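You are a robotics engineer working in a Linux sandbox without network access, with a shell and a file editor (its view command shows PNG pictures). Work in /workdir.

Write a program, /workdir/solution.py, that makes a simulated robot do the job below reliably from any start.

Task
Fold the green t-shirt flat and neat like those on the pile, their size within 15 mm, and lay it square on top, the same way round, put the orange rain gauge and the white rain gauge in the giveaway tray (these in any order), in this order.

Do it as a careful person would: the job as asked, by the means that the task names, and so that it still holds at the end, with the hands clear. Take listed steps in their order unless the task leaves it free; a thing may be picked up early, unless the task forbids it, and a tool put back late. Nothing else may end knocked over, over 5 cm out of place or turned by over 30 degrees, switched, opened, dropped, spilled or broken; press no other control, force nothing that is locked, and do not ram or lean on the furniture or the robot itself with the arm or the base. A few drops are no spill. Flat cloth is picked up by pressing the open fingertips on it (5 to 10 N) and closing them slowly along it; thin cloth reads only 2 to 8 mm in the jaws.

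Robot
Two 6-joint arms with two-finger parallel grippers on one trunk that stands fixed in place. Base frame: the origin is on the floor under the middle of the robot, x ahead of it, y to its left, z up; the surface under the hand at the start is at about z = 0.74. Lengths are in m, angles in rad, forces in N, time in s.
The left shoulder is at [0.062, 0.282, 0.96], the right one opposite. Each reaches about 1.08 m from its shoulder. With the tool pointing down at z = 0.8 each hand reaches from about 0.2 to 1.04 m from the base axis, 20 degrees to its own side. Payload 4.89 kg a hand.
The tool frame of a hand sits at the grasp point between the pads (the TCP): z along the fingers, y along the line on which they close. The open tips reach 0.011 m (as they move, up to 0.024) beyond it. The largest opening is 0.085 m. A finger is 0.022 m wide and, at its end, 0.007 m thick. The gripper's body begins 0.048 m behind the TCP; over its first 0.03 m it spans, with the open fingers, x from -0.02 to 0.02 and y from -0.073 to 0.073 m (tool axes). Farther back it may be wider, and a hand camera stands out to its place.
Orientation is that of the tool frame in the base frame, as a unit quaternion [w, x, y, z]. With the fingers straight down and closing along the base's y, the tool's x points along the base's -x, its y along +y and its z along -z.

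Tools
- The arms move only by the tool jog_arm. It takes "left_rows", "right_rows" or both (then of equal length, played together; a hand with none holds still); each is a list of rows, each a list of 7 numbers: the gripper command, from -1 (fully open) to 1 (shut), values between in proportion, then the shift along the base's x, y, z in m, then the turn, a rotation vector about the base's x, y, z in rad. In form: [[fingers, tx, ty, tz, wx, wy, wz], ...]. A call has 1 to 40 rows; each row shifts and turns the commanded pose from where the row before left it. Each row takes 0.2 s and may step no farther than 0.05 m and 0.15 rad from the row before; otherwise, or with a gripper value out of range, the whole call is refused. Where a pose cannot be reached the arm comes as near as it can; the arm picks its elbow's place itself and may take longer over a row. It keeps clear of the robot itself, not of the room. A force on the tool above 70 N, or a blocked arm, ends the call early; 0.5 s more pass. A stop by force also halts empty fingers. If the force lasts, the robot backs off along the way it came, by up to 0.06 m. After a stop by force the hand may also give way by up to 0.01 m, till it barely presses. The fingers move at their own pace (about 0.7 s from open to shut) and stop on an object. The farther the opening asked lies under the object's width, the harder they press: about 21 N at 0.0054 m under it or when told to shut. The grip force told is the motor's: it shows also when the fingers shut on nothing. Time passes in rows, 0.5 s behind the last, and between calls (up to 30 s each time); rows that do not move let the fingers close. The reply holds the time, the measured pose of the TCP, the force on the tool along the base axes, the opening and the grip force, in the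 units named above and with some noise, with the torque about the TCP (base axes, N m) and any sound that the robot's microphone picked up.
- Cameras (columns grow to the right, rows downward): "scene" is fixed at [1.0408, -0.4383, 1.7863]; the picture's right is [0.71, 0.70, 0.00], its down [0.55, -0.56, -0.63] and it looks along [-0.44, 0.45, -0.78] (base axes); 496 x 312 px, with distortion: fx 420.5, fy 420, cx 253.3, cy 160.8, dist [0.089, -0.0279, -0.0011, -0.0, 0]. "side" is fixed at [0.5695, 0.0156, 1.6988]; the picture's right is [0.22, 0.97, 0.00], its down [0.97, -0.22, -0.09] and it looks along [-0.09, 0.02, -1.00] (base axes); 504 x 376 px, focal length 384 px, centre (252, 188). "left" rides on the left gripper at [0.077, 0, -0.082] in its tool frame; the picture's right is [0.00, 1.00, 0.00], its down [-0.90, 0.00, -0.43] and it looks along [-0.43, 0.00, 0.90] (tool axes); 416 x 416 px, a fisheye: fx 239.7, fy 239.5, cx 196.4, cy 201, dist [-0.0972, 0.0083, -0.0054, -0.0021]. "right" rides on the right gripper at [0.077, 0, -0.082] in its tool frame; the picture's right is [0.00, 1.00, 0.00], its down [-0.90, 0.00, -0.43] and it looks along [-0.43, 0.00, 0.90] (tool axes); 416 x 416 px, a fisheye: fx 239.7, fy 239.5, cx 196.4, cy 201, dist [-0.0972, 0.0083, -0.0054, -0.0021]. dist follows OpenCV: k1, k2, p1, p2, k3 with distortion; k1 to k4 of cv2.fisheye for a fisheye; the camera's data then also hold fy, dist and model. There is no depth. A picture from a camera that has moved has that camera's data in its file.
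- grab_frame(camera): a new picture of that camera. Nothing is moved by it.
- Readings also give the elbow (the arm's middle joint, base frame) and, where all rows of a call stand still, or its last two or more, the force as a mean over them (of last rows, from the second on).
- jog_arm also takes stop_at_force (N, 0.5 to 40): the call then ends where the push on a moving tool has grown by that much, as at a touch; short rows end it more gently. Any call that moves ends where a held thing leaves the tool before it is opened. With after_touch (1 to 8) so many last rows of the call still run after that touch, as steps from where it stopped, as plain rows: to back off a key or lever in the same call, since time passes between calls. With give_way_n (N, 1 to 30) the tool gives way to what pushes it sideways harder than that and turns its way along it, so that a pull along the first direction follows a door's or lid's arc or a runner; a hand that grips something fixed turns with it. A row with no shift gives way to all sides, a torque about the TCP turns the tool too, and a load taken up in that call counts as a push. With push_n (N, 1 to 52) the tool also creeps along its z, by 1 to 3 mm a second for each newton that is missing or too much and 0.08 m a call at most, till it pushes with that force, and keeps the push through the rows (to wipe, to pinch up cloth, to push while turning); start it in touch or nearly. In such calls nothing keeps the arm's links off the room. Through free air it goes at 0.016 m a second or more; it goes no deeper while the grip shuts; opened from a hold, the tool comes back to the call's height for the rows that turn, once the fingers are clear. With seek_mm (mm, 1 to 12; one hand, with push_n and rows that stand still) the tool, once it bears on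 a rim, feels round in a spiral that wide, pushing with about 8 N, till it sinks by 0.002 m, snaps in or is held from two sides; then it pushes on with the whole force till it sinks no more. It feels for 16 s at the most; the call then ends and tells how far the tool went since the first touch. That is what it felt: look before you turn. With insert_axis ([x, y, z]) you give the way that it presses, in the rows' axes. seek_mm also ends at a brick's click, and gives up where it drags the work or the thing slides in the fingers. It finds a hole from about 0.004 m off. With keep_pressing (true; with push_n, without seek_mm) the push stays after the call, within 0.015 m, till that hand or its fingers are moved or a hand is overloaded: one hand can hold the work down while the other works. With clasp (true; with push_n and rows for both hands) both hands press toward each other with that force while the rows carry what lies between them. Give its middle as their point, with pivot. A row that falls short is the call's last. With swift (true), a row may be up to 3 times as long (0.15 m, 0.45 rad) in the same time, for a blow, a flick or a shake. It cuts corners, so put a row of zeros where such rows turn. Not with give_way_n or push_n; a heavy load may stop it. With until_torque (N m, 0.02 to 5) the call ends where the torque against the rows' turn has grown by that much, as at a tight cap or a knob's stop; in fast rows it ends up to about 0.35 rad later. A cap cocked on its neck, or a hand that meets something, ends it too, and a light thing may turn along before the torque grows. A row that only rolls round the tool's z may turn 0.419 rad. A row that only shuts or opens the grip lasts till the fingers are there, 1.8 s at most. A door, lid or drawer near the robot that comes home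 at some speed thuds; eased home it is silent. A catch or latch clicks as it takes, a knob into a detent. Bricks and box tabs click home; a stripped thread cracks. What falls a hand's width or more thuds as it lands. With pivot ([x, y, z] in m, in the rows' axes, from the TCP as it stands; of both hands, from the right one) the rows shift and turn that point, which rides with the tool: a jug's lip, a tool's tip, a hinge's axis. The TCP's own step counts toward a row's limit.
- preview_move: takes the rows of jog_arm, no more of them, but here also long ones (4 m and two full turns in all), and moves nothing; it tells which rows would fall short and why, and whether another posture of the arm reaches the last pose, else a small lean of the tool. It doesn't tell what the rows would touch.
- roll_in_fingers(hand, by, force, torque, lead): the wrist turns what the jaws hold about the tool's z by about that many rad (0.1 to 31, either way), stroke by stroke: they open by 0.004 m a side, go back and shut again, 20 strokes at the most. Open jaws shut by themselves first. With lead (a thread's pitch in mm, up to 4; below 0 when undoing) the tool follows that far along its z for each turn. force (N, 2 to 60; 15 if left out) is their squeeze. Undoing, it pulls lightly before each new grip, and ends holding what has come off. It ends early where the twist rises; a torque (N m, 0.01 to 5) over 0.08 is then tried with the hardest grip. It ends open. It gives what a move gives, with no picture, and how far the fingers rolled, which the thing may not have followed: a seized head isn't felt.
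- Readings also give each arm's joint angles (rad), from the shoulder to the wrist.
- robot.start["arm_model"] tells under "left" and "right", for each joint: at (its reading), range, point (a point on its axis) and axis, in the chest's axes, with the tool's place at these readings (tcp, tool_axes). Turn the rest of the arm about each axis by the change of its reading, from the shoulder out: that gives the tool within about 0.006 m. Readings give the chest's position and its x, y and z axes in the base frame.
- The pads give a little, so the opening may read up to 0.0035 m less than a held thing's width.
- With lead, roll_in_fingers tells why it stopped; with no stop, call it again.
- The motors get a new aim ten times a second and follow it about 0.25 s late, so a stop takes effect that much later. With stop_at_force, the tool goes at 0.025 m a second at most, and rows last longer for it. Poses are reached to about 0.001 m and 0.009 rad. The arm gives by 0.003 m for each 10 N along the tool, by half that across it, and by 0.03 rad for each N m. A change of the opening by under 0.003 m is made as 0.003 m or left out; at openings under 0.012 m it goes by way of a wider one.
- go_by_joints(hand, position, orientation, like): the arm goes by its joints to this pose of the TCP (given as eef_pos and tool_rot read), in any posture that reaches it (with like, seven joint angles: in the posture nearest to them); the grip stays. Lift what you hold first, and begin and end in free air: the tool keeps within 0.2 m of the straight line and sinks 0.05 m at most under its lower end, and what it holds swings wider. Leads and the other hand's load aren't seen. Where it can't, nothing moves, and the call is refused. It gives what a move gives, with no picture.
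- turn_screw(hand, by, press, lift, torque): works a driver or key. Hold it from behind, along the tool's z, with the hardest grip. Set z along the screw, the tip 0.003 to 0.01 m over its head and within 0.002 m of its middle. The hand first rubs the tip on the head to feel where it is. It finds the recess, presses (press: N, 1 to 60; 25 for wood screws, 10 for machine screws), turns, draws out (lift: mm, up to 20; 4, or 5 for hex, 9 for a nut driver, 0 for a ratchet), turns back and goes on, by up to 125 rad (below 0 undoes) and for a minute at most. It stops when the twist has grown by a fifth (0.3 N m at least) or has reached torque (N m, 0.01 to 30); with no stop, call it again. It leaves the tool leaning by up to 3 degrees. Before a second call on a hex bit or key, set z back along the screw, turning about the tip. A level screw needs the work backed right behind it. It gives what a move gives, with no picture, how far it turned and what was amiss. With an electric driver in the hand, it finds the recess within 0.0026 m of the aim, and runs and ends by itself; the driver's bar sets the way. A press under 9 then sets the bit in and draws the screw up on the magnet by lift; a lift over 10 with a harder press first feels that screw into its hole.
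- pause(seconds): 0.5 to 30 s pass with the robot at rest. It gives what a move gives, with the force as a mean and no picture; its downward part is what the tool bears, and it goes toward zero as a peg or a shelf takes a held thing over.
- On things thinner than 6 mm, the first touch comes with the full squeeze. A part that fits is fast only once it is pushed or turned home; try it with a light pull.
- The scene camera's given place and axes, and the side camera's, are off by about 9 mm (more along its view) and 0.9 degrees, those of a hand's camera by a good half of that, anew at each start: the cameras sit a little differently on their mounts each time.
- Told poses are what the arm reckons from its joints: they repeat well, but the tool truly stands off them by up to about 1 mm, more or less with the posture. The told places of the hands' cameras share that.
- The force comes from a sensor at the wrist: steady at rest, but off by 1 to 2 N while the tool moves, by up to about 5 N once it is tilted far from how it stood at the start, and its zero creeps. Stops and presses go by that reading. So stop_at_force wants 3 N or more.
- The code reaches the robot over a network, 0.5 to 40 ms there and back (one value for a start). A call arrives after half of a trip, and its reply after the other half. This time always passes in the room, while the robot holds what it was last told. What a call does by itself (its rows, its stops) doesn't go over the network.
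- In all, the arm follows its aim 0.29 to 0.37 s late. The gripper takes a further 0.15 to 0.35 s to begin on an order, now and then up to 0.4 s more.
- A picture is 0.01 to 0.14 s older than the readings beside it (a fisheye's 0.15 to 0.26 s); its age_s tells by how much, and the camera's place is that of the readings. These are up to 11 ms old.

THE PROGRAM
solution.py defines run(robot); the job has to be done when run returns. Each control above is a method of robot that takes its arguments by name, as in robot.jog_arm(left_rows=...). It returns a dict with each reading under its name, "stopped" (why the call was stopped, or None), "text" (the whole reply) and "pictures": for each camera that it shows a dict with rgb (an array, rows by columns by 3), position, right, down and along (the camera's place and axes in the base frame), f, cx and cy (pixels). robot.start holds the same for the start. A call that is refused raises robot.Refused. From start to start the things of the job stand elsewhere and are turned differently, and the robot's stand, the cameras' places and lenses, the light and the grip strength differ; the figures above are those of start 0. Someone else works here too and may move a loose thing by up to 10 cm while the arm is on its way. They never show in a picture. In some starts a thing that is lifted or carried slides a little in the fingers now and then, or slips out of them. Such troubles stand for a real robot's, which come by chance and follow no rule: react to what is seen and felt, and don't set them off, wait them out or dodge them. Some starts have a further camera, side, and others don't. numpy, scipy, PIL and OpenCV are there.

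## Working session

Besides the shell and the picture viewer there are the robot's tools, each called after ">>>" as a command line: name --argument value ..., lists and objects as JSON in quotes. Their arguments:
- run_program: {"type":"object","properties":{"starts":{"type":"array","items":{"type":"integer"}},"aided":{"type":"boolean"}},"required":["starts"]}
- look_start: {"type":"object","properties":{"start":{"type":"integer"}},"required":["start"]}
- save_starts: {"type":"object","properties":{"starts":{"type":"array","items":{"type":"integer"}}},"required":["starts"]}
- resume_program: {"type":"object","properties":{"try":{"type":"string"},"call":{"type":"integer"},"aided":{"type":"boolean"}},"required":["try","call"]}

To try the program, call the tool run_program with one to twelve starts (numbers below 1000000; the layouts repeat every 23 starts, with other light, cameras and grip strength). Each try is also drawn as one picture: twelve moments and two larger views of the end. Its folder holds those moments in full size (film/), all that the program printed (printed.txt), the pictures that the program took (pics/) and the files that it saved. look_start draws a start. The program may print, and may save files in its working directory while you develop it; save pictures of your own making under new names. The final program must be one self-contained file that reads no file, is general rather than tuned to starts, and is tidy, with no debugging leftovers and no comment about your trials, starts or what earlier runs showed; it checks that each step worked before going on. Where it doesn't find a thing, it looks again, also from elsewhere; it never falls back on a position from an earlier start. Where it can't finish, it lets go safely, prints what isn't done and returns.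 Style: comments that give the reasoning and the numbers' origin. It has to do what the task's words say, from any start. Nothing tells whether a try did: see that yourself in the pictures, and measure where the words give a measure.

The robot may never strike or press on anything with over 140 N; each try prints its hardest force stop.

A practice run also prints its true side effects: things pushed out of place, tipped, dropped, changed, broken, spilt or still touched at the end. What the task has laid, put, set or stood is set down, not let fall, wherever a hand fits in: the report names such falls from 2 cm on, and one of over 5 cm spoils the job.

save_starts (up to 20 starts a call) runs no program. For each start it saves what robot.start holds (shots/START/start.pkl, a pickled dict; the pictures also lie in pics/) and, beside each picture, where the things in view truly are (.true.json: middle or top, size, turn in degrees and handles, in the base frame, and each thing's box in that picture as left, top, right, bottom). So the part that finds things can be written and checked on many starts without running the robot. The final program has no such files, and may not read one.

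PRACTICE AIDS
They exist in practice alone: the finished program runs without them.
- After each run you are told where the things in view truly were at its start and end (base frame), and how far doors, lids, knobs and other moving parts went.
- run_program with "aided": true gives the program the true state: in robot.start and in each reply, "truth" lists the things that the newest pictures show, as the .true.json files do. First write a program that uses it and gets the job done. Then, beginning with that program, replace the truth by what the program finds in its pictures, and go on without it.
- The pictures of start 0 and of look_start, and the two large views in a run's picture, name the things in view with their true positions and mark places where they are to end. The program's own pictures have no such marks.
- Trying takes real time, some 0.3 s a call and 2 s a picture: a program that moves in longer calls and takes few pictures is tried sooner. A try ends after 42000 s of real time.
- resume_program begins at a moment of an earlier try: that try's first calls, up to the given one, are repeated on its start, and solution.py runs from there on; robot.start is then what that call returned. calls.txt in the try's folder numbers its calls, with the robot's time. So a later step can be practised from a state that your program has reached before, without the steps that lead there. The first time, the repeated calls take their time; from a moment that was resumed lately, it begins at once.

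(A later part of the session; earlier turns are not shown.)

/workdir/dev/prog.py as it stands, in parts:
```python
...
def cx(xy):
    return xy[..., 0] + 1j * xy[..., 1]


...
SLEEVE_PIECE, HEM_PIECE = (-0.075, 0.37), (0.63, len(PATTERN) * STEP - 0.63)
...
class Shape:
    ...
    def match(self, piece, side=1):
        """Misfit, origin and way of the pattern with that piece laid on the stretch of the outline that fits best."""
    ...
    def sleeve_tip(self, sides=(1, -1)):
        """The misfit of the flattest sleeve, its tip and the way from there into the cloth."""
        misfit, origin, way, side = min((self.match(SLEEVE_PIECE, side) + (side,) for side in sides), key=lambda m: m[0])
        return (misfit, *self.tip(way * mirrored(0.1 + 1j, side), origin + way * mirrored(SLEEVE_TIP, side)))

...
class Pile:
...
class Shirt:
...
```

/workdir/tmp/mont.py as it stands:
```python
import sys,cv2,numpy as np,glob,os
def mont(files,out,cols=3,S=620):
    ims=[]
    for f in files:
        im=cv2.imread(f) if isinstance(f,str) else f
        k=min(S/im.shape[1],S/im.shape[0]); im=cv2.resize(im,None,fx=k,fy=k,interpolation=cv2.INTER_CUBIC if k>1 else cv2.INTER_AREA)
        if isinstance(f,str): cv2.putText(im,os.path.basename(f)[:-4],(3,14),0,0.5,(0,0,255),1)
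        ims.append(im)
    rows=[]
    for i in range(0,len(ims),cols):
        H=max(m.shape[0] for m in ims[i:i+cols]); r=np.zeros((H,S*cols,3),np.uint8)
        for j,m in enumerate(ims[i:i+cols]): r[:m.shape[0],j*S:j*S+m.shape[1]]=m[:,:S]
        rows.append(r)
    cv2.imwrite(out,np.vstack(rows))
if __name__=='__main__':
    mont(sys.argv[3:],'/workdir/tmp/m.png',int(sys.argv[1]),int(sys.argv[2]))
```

```bash
cd /workdir && ls runs/021_start2 | head -80; grep -n "GAUGE\|TRAY\|SETBACK\|CAL" runs/021_start2/log.txt | tail -50
```

```text
c01_look.pkl
c02_halve.pkl
c04_halve.pkl
c05_halve.pkl
c06_shake_out.pkl
c07_shake_out.pkl
c08_halve.pkl
c09_shake_out.pkl
c10_shake_out.pkl
c11_halve.pkl
c12_halve.pkl
c13_lay_on_pile.pkl
c14_laid.pkl
c16_home.pkl
calls.txt
film
film.png
log.txt
o15.pkl
pics
printed.txt
solution.py
v01_look.png
v02_halve.png
v03_none.png
v04_halve.png
v05_halve.png
v06_shake_out.png
v07_shake_out.png
v08_halve.png
v09_shake_out.png
v10_shake_out.png
v11_halve.png
v12_halve.png
v13_lay_on_pile.png
v14_laid.png
v15_oblique.png
v16_home.png
15:CAL right 0.840-0.677j [ 2.282  1.543 -4.167 -0.03   1.23  -7.267]
22:GAUGE orange 0.934+0.060j err -0.008-0.004j 0
32:CAL left 0.942+0.064j [ 1.29   5.721  7.346 -0.171  7.062  3.973]
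34:TRAY 0.770+0.021j 1.60 err ('0.002+0.000j', '0.010')
36:GAUGE orange 0.942+0.065j err 0.000+0.001j 0
38:GAUGE white 0.899-0.088j err -0.000+0.000j 0
40:GAUGE orange 0.941+0.064j err -0.001+0.000j 0
49:GAUGE orange 0.778+0.400j err 0.000-0.000j 0
51:GAUGE white 0.899-0.088j err -0.000-0.000j 0
60:GAUGE white 0.856+0.399j err 0.001+0.000j 0
62:TRAY 0.770+0.021j 1.57 err ('0.002+0.000j', '-0.017')
64:TRAY 0.770+0.021j 1.57 err ('0.002+0.000j', '-0.017')
71:TRAY 0.629+0.380j 1.57 err ('0.001+0.001j', '-0.000')
77:SETBACK ('the shirt is not to be seen',) halve>shake_out>shape
97:SETBACK ('no free sleeve shows beside the hem',) halve>shake_out
174:GAUGE orange 0.779+0.400j err 0.001+0.000j 0
176:GAUGE white 0.856+0.399j err 0.001-0.000j 0
178:TRAY 0.629+0.380j 1.57 err ('0.001+0.001j', '-0.000')
185:TRAY 0.769+0.021j 1.57 err ('0.001+0.000j', '-0.000')
187:GAUGE orange 0.779+0.400j err 0.001-0.000j 0
189:TRAY 0.770+0.021j 1.57 err ('0.002+0.000j', '-0.000')
191:GAUGE orange 0.778+0.400j err 0.000+0.000j 0
202:GAUGE orange 0.771-0.017j err 0.001-0.002j 0
204:GAUGE white 0.855+0.399j err 0.000-0.000j 0
206:TRAY 0.770+0.021j 1.57 err ('0.002+0.000j', '-0.000')
208:GAUGE white 0.855+0.399j err -0.000+0.000j 0
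218:GAUGE white 0.831-0.062j err 0.061-0.120j 0
220:GAUGE white 0.770+0.058j err 0.000-0.000j 0
223:GAUGE white 0.831-0.062j err 0.061-0.120j 0
226:GAUGE white 0.831-0.062j err 0.061-0.120j 0
228:TRAY 0.769+0.021j 1.57 err ('0.001+0.000j', '-0.000')
231:GAUGE white 0.830-0.062j err 0.060-0.120j 0
245:GAUGE white 0.758+0.134j err 0.013-0.019j 92
250:GAUGE white 0.758+0.134j err 0.013-0.019j 92
253:TRAY 0.782+0.135j 1.70 err ('0.001+0.001j', '0.006')
258:GAUGE white 0.758+0.134j err 0.013-0.019j 92
264:GAUGE white 0.757+0.133j err 0.012-0.020j 92
267:SETBACK ('the fingers missed the white gauge',) fill_tray>put_in_tray>carry_gauge
275:GAUGE white 0.757+0.134j err 0.012-0.019j 92
280:GAUGE white 0.758+0.134j err 0.013-0.019j 92
```

```bash
cd /workdir && for s in 2 5 19 20 8 3; do echo == $s; grep -n "SETBACK\|CRASH\|HALF\|FLAW\|RESULT\|OUTLINE" runs/021_start$s/log.txt | cut -c1-220; ls runs/021_start$s/*.pkl | xargs -n1 basename | tr '\n' ' '; echo; done; cat tmp/seq.py; cat dev/dry.py
```

```text
== 2
77:SETBACK ('the shirt is not to be seen',) halve>shake_out>shape
97:SETBACK ('no free sleeve shows beside the hem',) halve>shake_out
128:HALF ok below 0.039 bow 0.0013 skew -0.006 [0.235 0.244 0.24  0.237]
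131:HALF ok below 0.039 bow 0.0013 skew -0.006 [0.235 0.244 0.24  0.237]
140:HALF ok below 0.038 bow 0.0014 skew -0.004 [0.235 0.245 0.24  0.236]
147:FLAW None
148:RESULT laid corners [ 0.108+0.109j -0.121+0.107j -0.124-0.095j  0.097-0.103j] sides [0.212 0.229 0.202 0.221] own [0.112+0.044j 0.081-0.023j 0.03 +0.045j 0.011-0.038j 0.118+0.016j] top 0.835 pile seen True
149:OUTLINE x -0.125 0.122 y -0.099 0.112 letters ('-0.079+0.007j', '0.036') mark -0.024+0.008j
170:RESULT home corners [ 0.109+0.106j -0.12 +0.107j -0.125-0.096j  0.098-0.104j] sides [0.21  0.23  0.202 0.223] own [0.111+0.041j 0.081-0.024j 0.03 +0.044j 0.01 -0.039j 0.117+0.015j] top 0.833 pile seen True
171:OUTLINE x -0.125 0.121 y -0.099 0.118 letters ('-0.080+0.006j', '0.038') mark -0.024+0.008j
267:SETBACK ('the fingers missed the white gauge',) fill_tray>put_in_tray>carry_gauge
c01_look.pkl c02_halve.pkl c04_halve.pkl c05_halve.pkl c06_shake_out.pkl c07_shake_out.pkl c08_halve.pkl c09_shake_out.pkl c10_shake_out.pkl c11_halve.pkl c12_halve.pkl c13_lay_on_pile.pkl c14_laid.pkl c16_home.pkl o15.pkl 
== 5
78:SETBACK ('the shirt hung short, so it was not held by a free tip',) halve>shake_out
86:SETBACK ('the shirt is not to be seen',) halve>look>shape
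101:SETBACK ('no free sleeve shows beside the hem',) halve>shake_out
136:SETBACK ('no free sleeve shows beside the hem',) halve>shake_out
154:SETBACK ('no free sleeve shows beside the hem',) halve>shake_out
165:SETBACK ('the shirt hung short, so it was not held by a free tip',) halve>shake_out
171:CRASH Traceback (most recent call last):
c01_look.pkl c02_halve.pkl c03_shake_out.pkl c05_halve.pkl c06_halve.pkl c07_shake_out.pkl c08_shake_out.pkl c09_halve.pkl c10_shake_out.pkl c11_shake_out.pkl c12_halve.pkl c13_shake_out.pkl c14_shake_out.pkl c15_halve.pkl c16_shake_out.pkl c17_shake_out.pkl c18_halve.pkl c19_shake_out.pkl 
== 19
79:SETBACK ('the shirt is not to be seen',) halve>shake_out>shape
87:SETBACK ('the shirt is not to be seen',) halve>look>shape
102:SETBACK ('no free sleeve shows beside the hem',) halve>shake_out
113:SETBACK ('the shirt hung short, so it was not held by a free tip',) halve>shake_out
131:SETBACK ('no free sleeve shows beside the hem',) halve>shake_out
159:SETBACK ('the shirt hung short, so it was not held by a free tip',) halve>shake_out
177:SETBACK ('no free sleeve shows beside the hem',) halve>shake_out
183:CRASH Traceback (most recent call last):
c01_look.pkl c02_halve.pkl c05_halve.pkl c06_halve.pkl c07_shake_out.pkl c08_shake_out.pkl c09_halve.pkl c10_shake_out.pkl c11_halve.pkl c12_shake_out.pkl c13_shake_out.pkl c14_halve.pkl c15_shake_out.pkl c16_shake_out.pkl c17_halve.pkl c18_shake_out.pkl c19_halve.pkl c20_shake_out.pkl c21_shake_out.pkl 
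== 20
76:SETBACK ('a pose is out of reach',) halve>shake_out
84:SETBACK ('the shirt is not to be seen',) halve>look>shape
90:SETBACK ('a pose is out of reach',) halve>shake_out
99:SETBACK ('a pose is out of reach',) halve>shake_out
108:SETBACK ('a pose is out of reach',) halve>shake_out
117:SETBACK ('a pose is out of reach',) halve>shake_out
126:SETBACK ('a pose is out of reach',) halve>shake_out
135:SETBACK ('a pose is out of reach',) halve>shake_out
144:SETBACK ('a pose is out of reach',) halve>shake_out
153:SETBACK ('a pose is out of reach',) halve>shake_out
162:SETBACK ('a pose is out of reach',) halve>shake_out
171:SETBACK ('a pose is out of reach',) halve>shake_out
188:SETBACK ('a pose is out of reach',) halve>shake_out
194:CRASH Traceback (most recent call last):
c01_look.pkl c02_halve.pkl c04_halve.pkl c05_halve.pkl c06_halve.pkl c07_halve.pkl c08_halve.pkl c09_halve.pkl c10_halve.pkl c11_halve.pkl c12_halve.pkl c13_halve.pkl c14_halve.pkl c15_halve.pkl c16_shake_out.pkl 
== 8
90:SETBACK ('the shirt hung short, so it was not held by a free tip',) halve>shake_out
110:SETBACK ('no free sleeve shows beside the hem',) halve>shake_out
128:SETBACK ('no free sleeve shows beside the hem',) halve>shake_out
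139:SETBACK ('the shirt hung short, so it was not held by a free tip',) halve>shake_out
170:HALF ok below 0.040 bow 0.0015 skew -0.002 [0.233 0.248 0.247 0.24 ]
173:HALF ok below 0.040 bow 0.0015 skew -0.002 [0.233 0.248 0.247 0.24 ]
181:CRASH Traceback (most recent call last):
c01_look.pkl c02_look.pkl c03_halve.pkl c04_shake_out.pkl c05_halve.pkl c06_halve.pkl c07_shake_out.pkl c08_shake_out.pkl c09_halve.pkl c10_shake_out.pkl c11_shake_out.pkl c12_halve.pkl c13_shake_out.pkl c14_halve.pkl c15_shake_out.pkl c16_shake_out.pkl c17_halve.pkl c18_halve.pkl 
== 3
55:SETBACK ('the fingers missed the orange gauge',) set_aside>carry_gauge
86:SETBACK ('the shirt hung short, so it was not held by a free tip',) halve>shake_out
106:SETBACK ('no free sleeve shows beside the hem',) halve>shake_out
124:SETBACK ('no free sleeve shows beside the hem',) halve>shake_out
135:SETBACK ('the shirt hung short, so it was not held by a free tip',) halve>shake_out
170:SETBACK ('no free sleeve shows beside the hem',) halve>shake_out
176:CRASH Traceback (most recent call last):
c01_look.pkl c02_halve.pkl c03_shake_out.pkl c04_halve.pkl c05_halve.pkl c06_shake_out.pkl c07_shake_out.pkl c08_halve.pkl c09_shake_out.pkl c10_shake_out.pkl c11_halve.pkl c12_shake_out.pkl c13_halve.pkl c14_shake_out.pkl c15_shake_out.pkl c16_halve.pkl c17_shake_out.pkl c18_shake_out.pkl 
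"""seq.py run starts [keys] : cropped views in order, one block per start"""
import sys,glob,pickle,cv2,numpy as np; sys.path[:0]=['/workdir/tmp','/workdir/dev']
from mont import mont
run=sys.argv[1]; cols=int(sys.argv[3]) if len(sys.argv)>3 else 6; F=[]
for s in sys.argv[2].split(','):
    fs=[f for f in sorted(glob.glob(f'/workdir/runs/{run}_start{s}/v*.png')) if 'look' not in f and 'oblique' not in f and 'none' not in f]
    if len(sys.argv)>4: fs=eval('fs[%s]'%sys.argv[4])
    for f in fs:
        im=cv2.imread(f)
        if im.shape[1]>500: im=im[90:490,70:640]
        im=im.copy(); cv2.putText(im,s+':'+f.split('/')[-1][1:-4],(5,25),0,0.9,(0,0,255),2); F.append(im)
    F+=[np.zeros((10,500,3),'u1')]*(-len(F)%cols)
mont(F,'/workdir/tmp/m.png',cols,1980//cols)
"""Dry run: a stand-in robot that only follows rows, and stubbed perception. Catches typos, unreachable poses and near misses."""
import sys,os,pickle,traceback,time,io
sys.path.insert(0,'/workdir/dev')
import numpy as np, cv2
from scipy.spatial.transform import Rotation as R
import prog as P
from prog import *
EDGE={0:(.4,.6),1:(.3,.5),2:(.55,.45),3:(.4,.5),4:(.4,.5),5:(.6,.55),6:(.25,.55),7:(.3,.5),8:(.2,.5),9:(.35,.55),10:(.2,.8),11:(.4,.6),12:(.45,.45),13:(.4,.6),14:(.25,.45),15:(.4,.6),16:(.25,.65),17:(.25,.45),18:(.25,.65),19:(.65,.45),20:(.6,.8),21:(.35,.55),22:(.55,.45)}
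LAY=pickle.load(open('/workdir/dev/layouts.pkl','rb'))
def thing(T,name):
    t=[t for t in T if t['name']==name and 'centre' in t]
    return max(t,key=lambda t:t['centre'][2]) if t else None
HEAP=pickle.load(open('/workdir/dev/heap.pkl','rb'))
def where():
    return '>'.join('%s:%d'%(f.name,f.lineno) for f in traceback.extract_stack() if 'prog.py' in f.filename and f.name not in('run','attempt','fold','play','move','until','<lambda>','fold_onto_pile'))
class Fake:
    class Refused(Exception): pass
    def __init__(s,S,opt):
        s.start=pickle.load(open(f'/workdir/shots/{S}/start.pkl','rb')); s.s=dict(s.start); T=LAY[S%23]; s.near,s.left=EDGE[S%23]; s.opt=opt
        c=lambda n:complex(*thing(T,n)['centre'][:2])
        s.g={k:c(k+' rain gauge') for k in GAUGES}; s.tray=[c('giveaway tray'),turned(np.radians(thing(T,'giveaway tray')['yaw']))]; s.tray0=list(s.tray)
        s.pile=[c('folded green t-shirt'),turned(np.radians(thing(T,'folded green t-shirt')['yaw']+90))]; s.pile0=list(s.pile); s.heap=c('green t-shirt'); s.hw=direction(complex(*thing(T,'green t-shirt')['neck'][:2])-s.heap)
        s.held=None; s.notes={}; s.calls=0; s.pics=0; s.stage='heap'; s.arms=None
    def note(s,k,v):
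        if k not in s.notes or v<s.notes[k][0]: s.notes[k]=(round(float(v),3),where())
    def jog_arm(s,**k):
        s.s=dict(s.s); s.calls+=1; H=[h for h in HANDS if h+'_rows' in k]; n=len(k[H[0]+'_rows']); m=3 if k.get('swift') else 1
        assert 1<=n<=40
        for i in range(n):
            old={h:Arms.pose(type('o',(),{'state':s.s}),h) for h in HANDS}
            for h in H:
                row=k[h+'_rows'][i]; p=np.array(s.s[h+'_eef_pos']); w,x,y,z=s.s[h+'_tool_rot']; r=R.from_quat([x,y,z,w])
                assert np.linalg.norm(row[1:4])<=0.05*m and np.linalg.norm(row[4:])<=0.15*m,(row,where())
                p=p+row[1:4]; r=R.from_rotvec(row[4:])*r; x,y,z,w=r.as_quat(); s.s[h+'_eef_pos']=p.tolist(); s.s[h+'_tool_rot']=[w,x,y,z]
                q=Arms.pose(type('o',(),{'state':s.s}),h); f=posture(h,q)
                if f is None: s.note('unreach',-1)
                else:
                    j=f[0]; o=s.s[h+'_joint angles']; s.s[h+'_joint angles']=[j[0],j[1],0,*j[2:]]
                    lim=min((j-JOINT_LOW).min(),(JOINT_HIGH-j).min())
                    if lim<0: s.note('limit',lim)
                    if abs(j[5]-o[6])>2: s.note('rollover',-1)
                wd=(1-row[0])/2*0.085
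                if h=='left':
                    if wd>0.02: s.held=None
                    elif s.held is None and q[2]<0.84:
                        for c in GAUGES:
                            if abs(s.g[c]-cx(q))<0.01: s.held=c
                        if q[2]>0.774 and q[2]<0.782 and inside(cx(q),*s.tray,TRAY_SIZE+0.01+0.01j): s.held='tray'
                    if s.held in GAUGES: s.g[s.held]=cx(q); wd=0.04
                    if s.held=='tray': t=turned(q[3]-old[h][3]); s.tray=[cx(q)+(s.tray[0]-cx(old[h]))*t,s.tray[1]*t]
                if h=='right' and k.get('push_n'): t=turned(q[3]-old[h][3]); s.pile=[cx(q)+(s.pile[0]-cx(old[h]))*t,s.pile[1]*t]
                s.s[h+'_grip_width']=max(0.005,wd)
            now={h:Arms.pose(type('o',(),{'state':s.s}),h) for h in HANDS}
            if all(posture(h,now[h]) for h in HANDS):
                L={h:limbs(h,now[h]) for h in HANDS}; g=gap(L['left'],L['right'])
                if g<0.025: s.note('gap',g)
                for h in H:
                    B=L[h]; w=where()
                    for c in GAUGES:
                        own=h=='left' and ('carry_gauge' in w or 'let_go' in w) and abs(s.g[c]-cx(now[h]))<0.02
                        g=gap(B,np.array([[*xyz(s.g[c],z),0.021] for z in(0.77,0.815)]))
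                        if not own and g<0.012: s.note('gauge',g)
                    top=B[:,2]-B[:,3]
                    if not('slide_tray' in w or 'let_go' in w or 'carry_gauge' in w):
                        near=inside(cx(B),*s.tray,TRAY_SIZE+0.04+0.04j)
                        if near.any() and top[near].min()<0.785: s.note('tray',top[near].min()-0.78)
                    if not any(x in w for x in('push_home','slide:','lay_on_pile')):
                        near=inside(cx(B),*s.pile,PILE_SIZE+0.04+0.04j)
                        if near.any() and top[near].min()<0.81: s.note('pile',top[near].min()-0.802)
                    if top[3:].min()<0.75: s.note('table',top[3:].min()-0.74)
                    box=(B[:,0]+B[:,3]>s.near+0.56)&(B[:,1]+B[:,3]>s.left-0.56)
                    if box.any() and top[box].min()<0.89: s.note('box',top[box].min())
                    if (B[:,1]+B[:,3]).max()>s.left+0.2: s.note('wall',s.left+0.25-(B[:,1]+B[:,3]).max())
                if s.held in GAUGES:
                    o=[v for c,v in s.g.items() if c!=s.held][0]
                    if abs(o-s.g[s.held])<0.056: s.note('gg',abs(o-s.g[s.held])-0.048)
                    if now['left'][2]<GAUGE_GRIP+0.04 and inside(s.g[s.held],*s.tray,TRAY_SIZE+0.05+0.05j) and not inside(s.g[s.held],*s.tray,TRAY_SIZE-0.06-0.06j): s.note('g-tray',-1)
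                if s.held=='tray':
                    for c in GAUGES:
                        if inside(s.g[c],*s.tray,TRAY_SIZE+0.052+0.052j): s.note('tray-g',-1)
                    if s.stage=='heap' and inside(s.heap+0.13*turned(np.arange(20)),*s.tray,TRAY_SIZE).any(): s.note('tray-heap',-1)
        s.s['clock']+=0.2*n+0.5; s.s['stopped']=None
        return s.s
    def grab_frame(s,camera):
        s.pics+=1; return {'pictures':{camera:dict(position=np.zeros(3),right=np.eye(3)[0],down=np.eye(3)[1],along=np.eye(3)[2])}}
ORIG={k:getattr(Shirt,k) for k in dir(Shirt) if not k.startswith('__')}; CAL=Arms.calibrate; REL=Setback.__init__
def go(S,**opt):
    f=Fake(S,opt); log=[]
    def tinit(t,arms):
        t.arms=arms; f.arms=arms; t.overview(0.48,1.25); t.near,t.left=f.near,f.left; t.cams=t.overview(t.near+0.33,1.2); t.far=t.near+0.55; t.corner=complex(max(t.near,0.25),t.left)
    Table.__init__=tinit
    P.find_gauge=lambda cam,c,places,floor=0:f.g[c] if np.abs(places-f.g[c]).min()<0.01 else None
    P.find_tray=lambda cam,grid,tol:tuple(f.tray)
    def search(p,cam): p.middle,p.way=f.pile; f.P=p
    Pile.search=search; Pile.hides=None
    def fd(cam,near,z):
        p=f.P
        if 'push_home' in where(): f.pile=[p.middle,p.way]
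        return f.pile[0]+f.pile[1]*p.mark[0],f.pile[1]*p.mark[1]
    P.find_drop=fd
    def cal(a,hand,point,z,find):
        n=f.pics; CAL(a,hand,point,z,lambda c,p:None); n=f.pics-n
        if n<7: f.note('cal'+hand,n)
        return point if n>=5 else None
    Arms.calibrate=cal
    def tips(): return [cx(advanced(f.arms.pose(h),TIPS)) for h in HANDS]
    clip=lambda t,lo,hi:PATTERN.real.clip(-t,0)+1j*PATTERN.imag.clip(lo,hi)
    def release(sh,*a,**k):
        w=where(); l,r=tips()
        if 'shake_out' in w and not a and 'put_down' not in w:
            way=turned(np.angle(r-l)-np.angle(mirrored(SLEEVE_TIP-HEM_CORNER,-1)))*turned(opt.get('skew',0)); f.stage='flat'; f.at=(l+r)/2-way*np.conj(SLEEVE_TIP+HEM_CORNER)/2+0.012j*way,way
            if opt.pop('hem',0): f.stage='hem'
        if 'lay_by_hem' in w: way=direction(f.last-(l+r)/2); f.stage='flat'; f.at=(l+r)/2+0.46*way,way
        if 'fold_half' in w: way=direction(l-r)/1j; f.stage='half'; f.at=(l+r)/2+0.235*way,way
        if 'put_down' in w: f.stage='heap'; f.heap=(l if a[0]==['left'] else r)+0.15j
        if 'lay_on_pile' in w and 'put_down' not in w: f.stage='done'
        ORIG['release'](sh,*a,**k)
    Shirt.release=release
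    def dd(sh,hold,start,*a,**k): f.last=start; ORIG['drag_down'](sh,hold,start,*a,**k)
    Shirt.drag_down=dd
    def shape(sh,cam):
        L=None; fr=sys._getframe(1)
        if fr.f_code.co_name=='shake_out':
            if 'start' not in fr.f_locals: Z=sh.spot+np.array([0,-0.3j+0.08,-0.3j-0.1])+opt.get('tail',0)
            else: Z=sh.spot-0.085-0.14j+clip(1,-1,0.15)*np.exp(-2.7j)
        elif f.stage in('heap','done'): Z=f.heap+HEAP*f.hw
        elif f.stage in('flat','hem'): o,w=f.at; Z=o+w*PATTERN; L=(o+w*LETTERING,w) if f.stage=='flat' else None
        else: o,w=f.at; Z=o+w*clip(0.24,-1,1); L=o+w*LETTERING,w
        g=sh.grid; im=np.full((*g.points.shape,3),128,'u1'); cv2.fillPoly(im,[np.moveaxis(g.index(Z),0,-1)[:,::-1].astype('i4')],(100,160,40))
        s=Shape(g,im.astype('f4'),im[...,0]==100); s.shows_print=True; s.lettering=lambda:L
        if opt.get('v'): print(f.stage,np.round(getattr(f,'at',0),2),np.round(s.middle,2),np.round(tips(),2),file=sys.stderr)
        return s
    Shirt.shape=shape
    def flaw(sh):
        sh.arms.travel({'left':sh.table.rest('left')}); sh.pile.picture(); sh.pile.mark=(-0.023+0j,1,0.82); log.append('pile %.2f %.2f %.2f -> %.2f %.2f %.2f'%(*vec(f.pile0[0]),np.angle(f.pile0[1]),*vec(f.pile[0]),np.angle(f.pile[1])))
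        return 'test' if opt.pop('flaw',0) else None
    Shirt.flaw=flaw
    def sb(e,*a): log.append('SETBACK %s @%s'%(a[0],where())); REL(e,*a)
    Setback.__init__=sb
    out=io.StringIO(); so=sys.stdout; sys.stdout=out; t=time.time()
    try: run(f)
    except Exception: log.append(traceback.format_exc()[-700:])
    sys.stdout=so
    ok=all(inside(f.g[c],*f.tray,TRAY_SIZE-0.06-0.06j) for c in GAUGES) and abs(f.tray[0]-f.tray0[0])<0.02 and abs(f.pile[0]-f.pile0[0])<0.02 and f.stage=='done'
    print(S,f.near,'OK' if ok else 'FAIL','t=%d calls=%d pics=%d cpu=%d'%(f.s['clock'],f.calls,f.pics,time.time()-t),'end %.3f %.2f'%(abs(f.pile[0]-f.pile0[0]),np.angle(f.pile[1]/f.pile0[1])),*log[:4],sep=' | ')
    for k,v in f.notes.items(): print('      ',k,*v)
    return f
if __name__=='__main__':
    opt=dict((a.split('=')[0],eval(a.split('=')[1])) for a in sys.argv[1:] if '=' in a)
    for S in [int(x) for x in sys.argv[1:] if '=' not in x] or range(23): go(S,**opt)
```

```bash
cd /workdir && python tmp/seq.py 021 8,3 6 && python -c "
import cv2; print(cv2.imread('tmp/m.png').shape)"
```

```text
(1392, 1980, 3)
```

View /workdir/tmp/m.png

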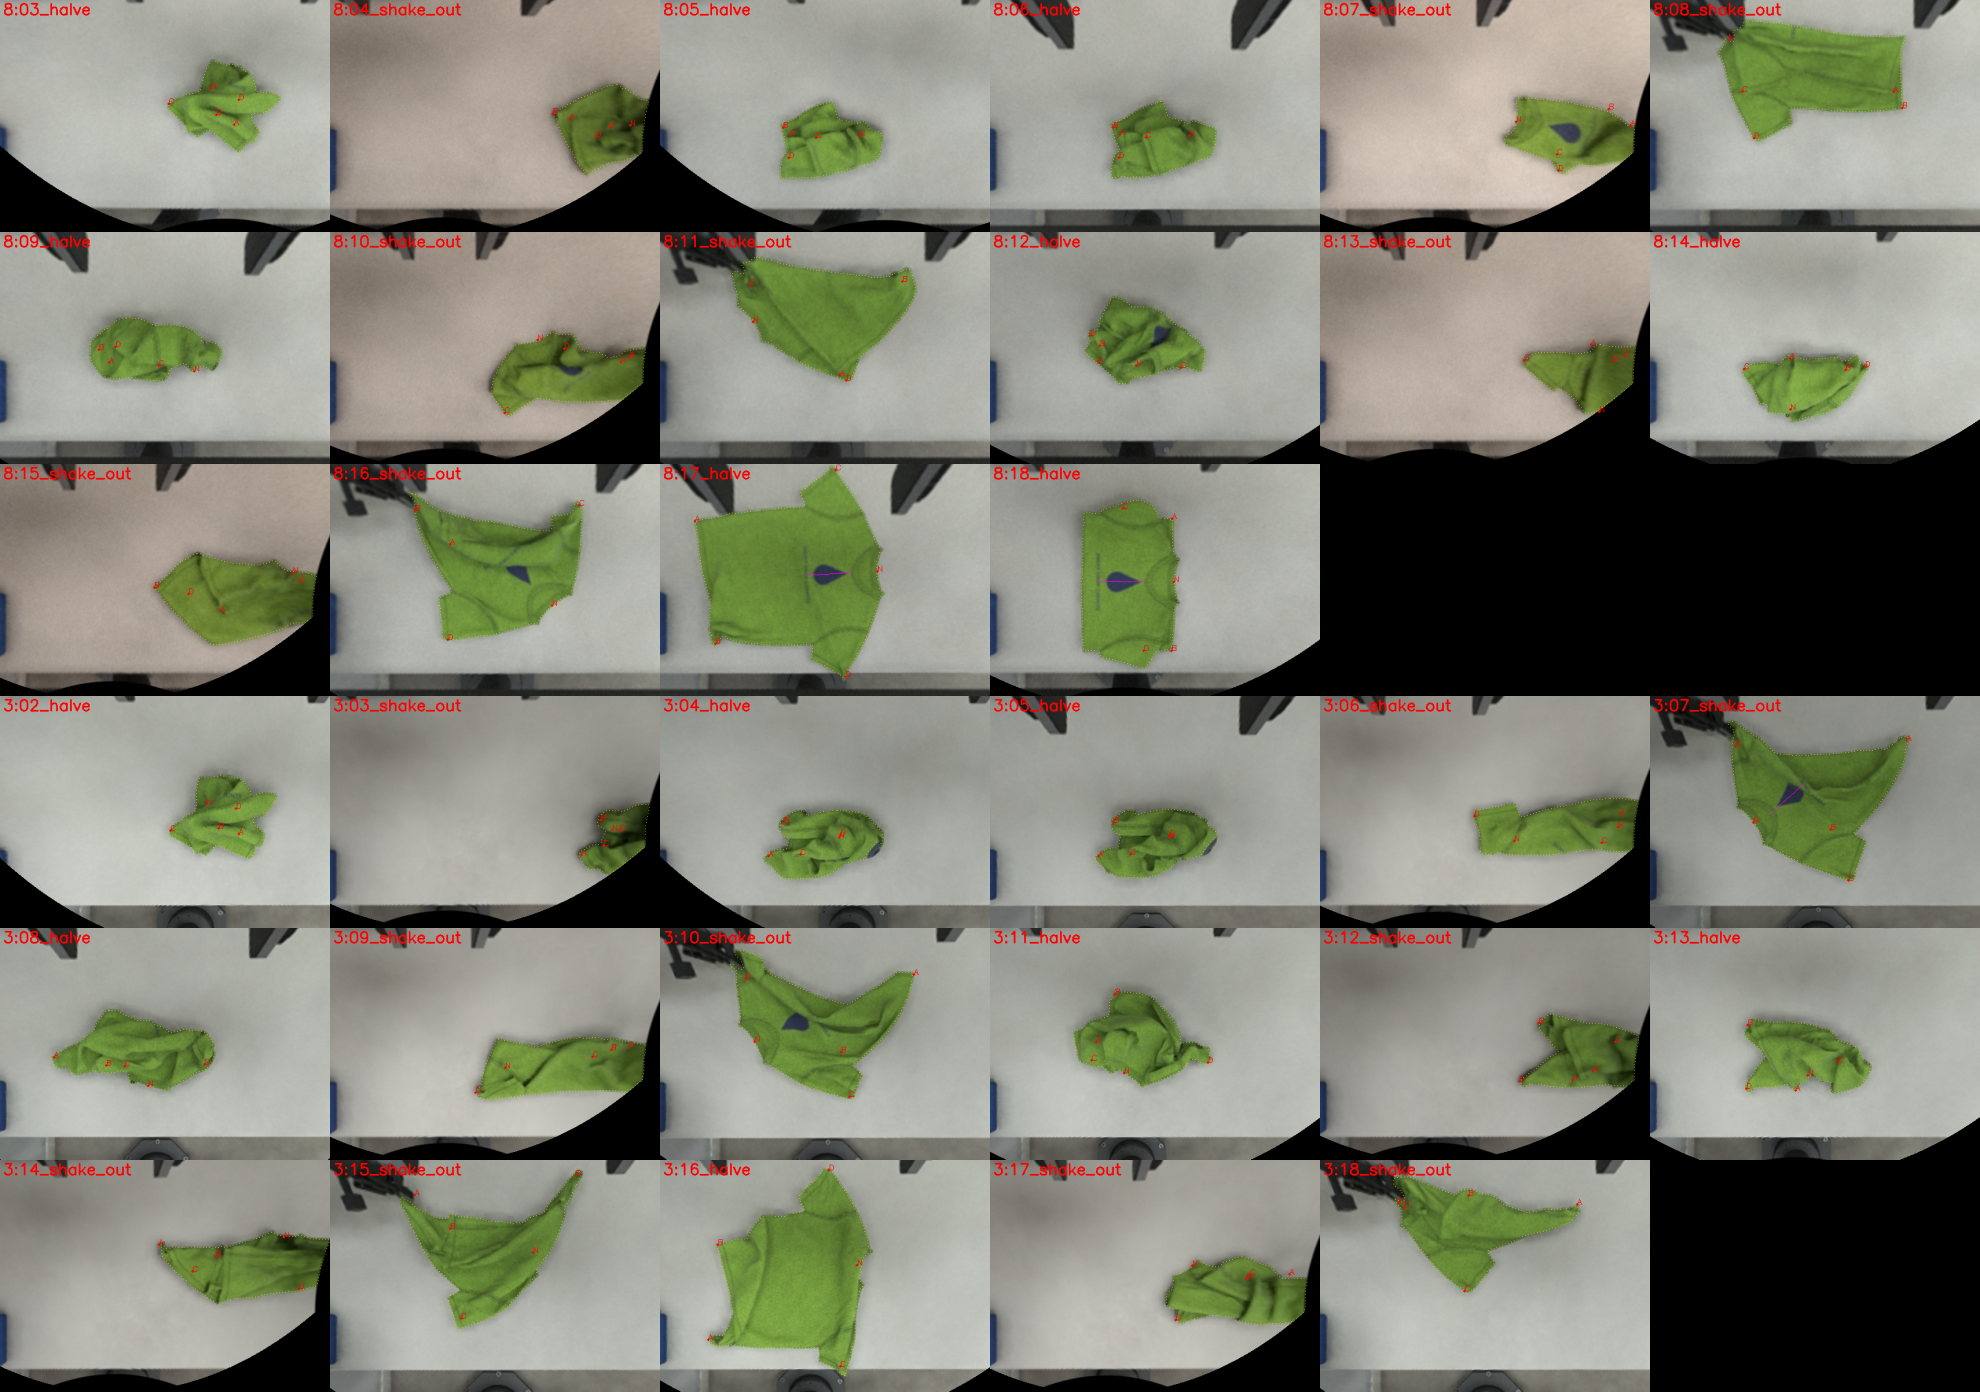

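```bash
cd /workdir && cat > tmp/e1.py <<'EOF'
import sys,glob,pickle; sys.path[:0]=['/workdir/dev']
from prog import *
import prog as P
def shape(f):
    cam,t,grid,(m,w)=pickle.load(open(f,'rb'))
    p=Pile.__new__(Pile); p.middle,p.way=m,w
    sh=Shirt.__new__(Shirt); sh.grid=grid; sh.pile=p
    return sh.shape(cam),t
if __name__=='__main__':
  for s in (8,3,5,19,2):
    for f in sorted(glob.glob(f'runs/021_start{s}/c*_halve.pkl')+glob.glob(f'runs/021_start{s}/c*_shake_out.pkl')):
        S,t=shape(f)
        if not t or 'own_corners' not in t: continue
        K=dict(zip('ABDCN',cx(np.array(t['own_corners']+[t['neck']]))))
        out=[]
        for piece in ((-0.075,0.37),(0.03,0.36),(0.1,0.36)):
            P.SLEEVE_PIECE=piece
            for side in (1,-1):
                m,tip,_=S.sleeve_tip([side]); n=min(K,key=lambda k:abs(K[k]-tip))
                out.append('%4.1f%s'%(m*1e3,n if abs(K[n]-tip)<0.03 else '-'))
            out.append('|')
        print(s,f.split('/')[-1][1:-4].ljust(13),'print' if S.shows_print else '     ',' '.join(out),'hem %.1f'%(1e3*S.match(HEM_PIECE)[0]),'area %.3f'%S.area)
EOF
python tmp/e1.py
```

```text
8 03_halve            32.8C 33.4- | 13.3- 14.1C | 10.6- 10.2- | hem 44.6 area 0.036
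8 04_shake_out        35.9- 35.1- | 14.5B 14.7- |  5.8B  6.6B | hem 50.4 area 0.038
8 05_halve            25.5- 24.0- |  6.4-  3.0- |  6.5-  2.6- | hem 38.2 area 0.037
8 06_halve            21.9- 20.3- |  6.8-  4.0- |  6.4-  3.5- | hem 34.6 area 0.037
8 07_shake_out        10.8- 11.5- |  3.0-  6.3A |  1.6-  6.0A | hem 15.3 area 0.045
8 08_shake_out        14.8N 18.2N |  3.5D  4.5N |  2.2B  3.4- | hem 23.7 area 0.101
8 09_halve            11.4B 10.4- |  8.8-  7.2- |  8.6-  7.2- | hem 15.4 area 0.040
8 10_shake_out        15.0- 20.4- |  8.5- 12.9- |  8.5-  7.9- | hem 18.2 area 0.055
8 11_shake_out         4.6D  8.0- |  3.3D  8.0- |  2.8D  5.9- | hem 10.8 area 0.093
8 12_halve            14.4- 18.0- |  5.9-  8.5- |  5.3-  6.3- | hem 24.2 area 0.043
8 13_shake_out        21.5C 21.0- |  8.5C  8.9- |  6.8C  6.1C | hem 30.2 area 0.032
8 14_halve            13.6C 13.7D |  6.5C  8.2D |  6.1C  6.5D | hem 18.2 area 0.037
8 15_shake_out        10.8- 14.2B |  5.9-  7.3- |  4.8-  2.9B | hem 14.3 area 0.068
8 16_shake_out  print  8.6C  3.6D |  6.1C  2.5D |  4.9C  2.5D | hem 15.6 area 0.103
8 17_halve      print  3.9C  3.9D |  2.1C  1.8D |  1.4C  1.6D | hem 7.2 area 0.170
8 18_halve      print 13.6- 13.8B |  6.2-  5.7- |  3.0-  2.8- | hem 12.2 area 0.092
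3 02_halve            33.0C 33.5- | 13.2- 14.1C | 10.9- 10.5- | hem 44.2 area 0.036
3 03_shake_out        42.6A 43.8- | 19.9- 19.2- | 11.3- 11.7- | hem 61.8 area 0.020
3 04_halve            13.4- 13.8A |  7.2-  8.7- |  5.3B  9.2- | hem 24.3 area 0.038
3 05_halve            13.5- 15.2- |  6.4-  8.8- |  4.5B  9.4- | hem 26.2 area 0.038
3 06_shake_out        15.3- 13.7- |  7.7-  4.3- |  4.4-  2.5- | hem 20.8 area 0.050
3 07_shake_out  print  3.1C  7.9- |  1.9C  6.4- |  1.5C  6.3- | hem 17.3 area 0.106
3 08_halve            14.3- 16.2- | 10.6- 10.1- |  4.9-  5.7A | hem 13.4 area 0.051
3 09_shake_out        16.2- 11.8- |  8.3-  3.6- |  6.3-  2.3- | hem 21.4 area 0.055
3 10_shake_out  print  4.4C 10.0- |  3.6C  9.3- |  3.5C  5.4A | hem 17.5 area 0.092
3 11_halve            13.3D 11.9- | 10.6- 10.0- |  7.8D  8.6- | hem 20.9 area 0.050
3 12_shake_out        18.3- 17.7D |  3.6B  3.7- |  3.6-  3.8- | hem 26.6 area 0.040
3 13_halve             8.1B  8.4- |  5.9B  8.0- |  3.2B  6.6- | hem 16.4 area 0.043
3 14_shake_out        11.0- 12.1- |  7.7-  5.8- |  5.1-  4.3- | hem 16.3 area 0.053
3 15_shake_out        14.4D  6.8C |  7.8D  6.0C |  7.4D  5.2C | hem 20.4 area 0.076
3 16_halve             6.4D 15.8- |  4.8D  5.5C |  2.5D  3.7C | hem 21.3 area 0.132
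3 17_shake_out         8.7- 10.2- |  9.0-  9.1- |  7.6-  6.8- | hem 10.0 area 0.048
3 18_shake_out        12.1C 15.9- |  3.9C  6.2N |  4.0C  6.2N | hem 17.9 area 0.064
5 02_halve            32.2C 32.9- | 13.0- 13.3C | 10.4- 10.2- | hem 44.1 area 0.036
5 03_shake_out        38.0B 35.8- | 14.4B 14.6- |  3.0B  1.5- | hem 50.5 area 0.029
5 05_halve            21.2B 19.2- | 12.8- 13.4- |  7.9-  9.2- | hem 29.8 area 0.038
5 06_halve            18.1- 15.9- |  8.5-  4.1- |  8.1-  3.1- | hem 24.3 area 0.042
5 07_shake_out        10.7- 18.3- |  3.8C  5.2- |  2.5C  5.4- | hem 16.1 area 0.073
5 08_shake_out         4.2D  8.0- |  3.9D  7.4- |  3.4B  5.5B | hem 17.6 area 0.102
5 09_halve            14.2C 14.9- |  7.1- 10.1- |  5.1-  6.9- | hem 16.9 area 0.045
5 10_shake_out        13.1A 13.2C |  9.4-  7.5C |  8.3-  3.3- | hem 18.9 area 0.065
5 11_shake_out         8.6-  3.2C |  6.6-  2.7C |  5.2-  2.8C | hem 17.0 area 0.098
5 12_halve             7.7D  9.3- |  6.4D  8.5- |  5.4D  4.7- | hem 14.8 area 0.099
5 13_shake_out        13.8- 11.3D |  9.8N 11.0C |  6.4N 10.0C | hem 13.8 area 0.042
5 14_shake_out        14.7- 17.3- |  5.6-  5.0B |  3.1-  3.0B | hem 26.7 area 0.091
5 15_halve            14.0A 15.1- |  6.5A  9.1- |  6.1A  7.9- | hem 16.6 area 0.041
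5 16_shake_out        12.5- 12.5- |  7.3-  8.9- |  6.0-  5.9- | hem 18.5 area 0.039
5 17_shake_out        12.8A 20.6C |  5.9A  7.1A |  4.0-  2.7B | hem 21.3 area 0.065
5 18_halve            13.3B 14.7- |  5.9B  9.4- |  4.7B  9.4- | hem 23.8 area 0.039
5 19_shake_out        15.5- 17.4C |  7.3-  8.9C |  6.5C  7.0- | hem 24.1 area 0.041
19 02_halve            32.1C 32.5- | 13.6- 14.5C | 11.6- 11.0- | hem 43.0 area 0.037
19 05_halve            28.3A 30.3- | 15.0A 14.7- |  5.9A  7.1- | hem 46.0 area 0.030
19 06_halve            20.5- 22.8- | 11.7- 12.6- |  6.5-  7.0A | hem 30.7 area 0.032
19 07_shake_out        11.7D  6.9- |  7.5D  5.0- |  7.4D  3.4- | hem 21.7 area 0.048
19 08_shake_out  print  4.5C 10.3D |  4.0C  8.6- |  3.8C  9.3D | hem 18.4 area 0.091
19 09_halve             9.3-  9.9C |  5.5-  7.7C |  4.9-  7.5C | hem 14.2 area 0.052
19 10_shake_out        17.2- 13.2N |  9.2-  4.2N |  7.5N  1.0N | hem 21.1 area 0.032
19 11_halve            17.5- 14.4- | 10.3- 10.0- |  6.6-  6.1- | hem 14.5 area 0.050
19 12_shake_out        10.8A  7.9B |  4.9A  3.7- |  3.5A  2.7- | hem 11.8 area 0.052
19 13_shake_out        12.7A 12.5A |  4.4A  3.9A |  2.1A  2.4A | hem 11.9 area 0.080
19 14_halve            14.2- 11.4- |  6.7-  9.0- |  6.9C  5.5- | hem 17.3 area 0.047
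19 15_shake_out        16.2- 15.8B |  8.8-  5.2B |  7.6-  3.0B | hem 19.9 area 0.026
19 16_shake_out        12.1-  8.1C |  5.4B  3.4C |  2.5B  3.4C | hem 18.2 area 0.077
19 17_halve            20.4- 25.6- |  9.7- 12.1- |  5.0-  7.6- | hem 21.2 area 0.047
19 18_shake_out        15.8- 13.2D |  8.3-  4.9D |  4.6D  2.8D | hem 16.9 area 0.032
19 19_halve             7.4-  7.9D |  5.8-  8.3D |  5.5-  6.3D | hem 16.5 area 0.042
19 20_shake_out         9.4-  6.0- |  7.3-  4.7- |  6.8-  4.6- | hem 21.0 area 0.042
19 21_shake_out  print  9.1D 13.4C |  6.7-  8.9- |  5.6-  7.5- | hem 17.4 area 0.056
2 02_halve            33.0C 33.5- | 13.2- 14.0C | 10.9- 10.6- | hem 44.3 area 0.036
2 04_halve            20.6- 19.5- | 13.3- 12.3- |  8.1B  7.6A | hem 31.2 area 0.039
2 05_halve            21.8- 20.9- | 13.5- 13.9- |  7.4-  9.2A | hem 31.9 area 0.038
2 06_shake_out  print  7.8- 12.5D |  8.4-  8.6- |  6.8-  5.1- | hem 18.1 area 0.048
2 07_shake_out        13.6A 10.0B |  7.5A  5.0B |  3.3C  3.9B | hem 20.7 area 0.066
2 08_halve      print 14.2- 14.7D |  8.6C  9.9- |  4.3C  4.1C | hem 18.0 area 0.049
2 09_shake_out        14.3B 20.4- | 11.7- 11.9- |  1.5B  7.0- | hem 19.5 area 0.065
2 10_shake_out  print  6.6C  3.5D |  5.6C  2.6D |  4.5C  2.5D | hem 17.0 area 0.108
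2 11_halve      print  4.0C  8.9- |  3.1C  7.2A |  2.3A  4.0A | hem 7.2 area 0.155
2 12_halve      print 13.5- 12.4- |  5.7A  5.9B |  2.1-  3.1- | hem 13.0 area 0.093
```

```bash
cd /workdir && python tmp/seq.py 021 5,19 6
```

```text
(no output)
```

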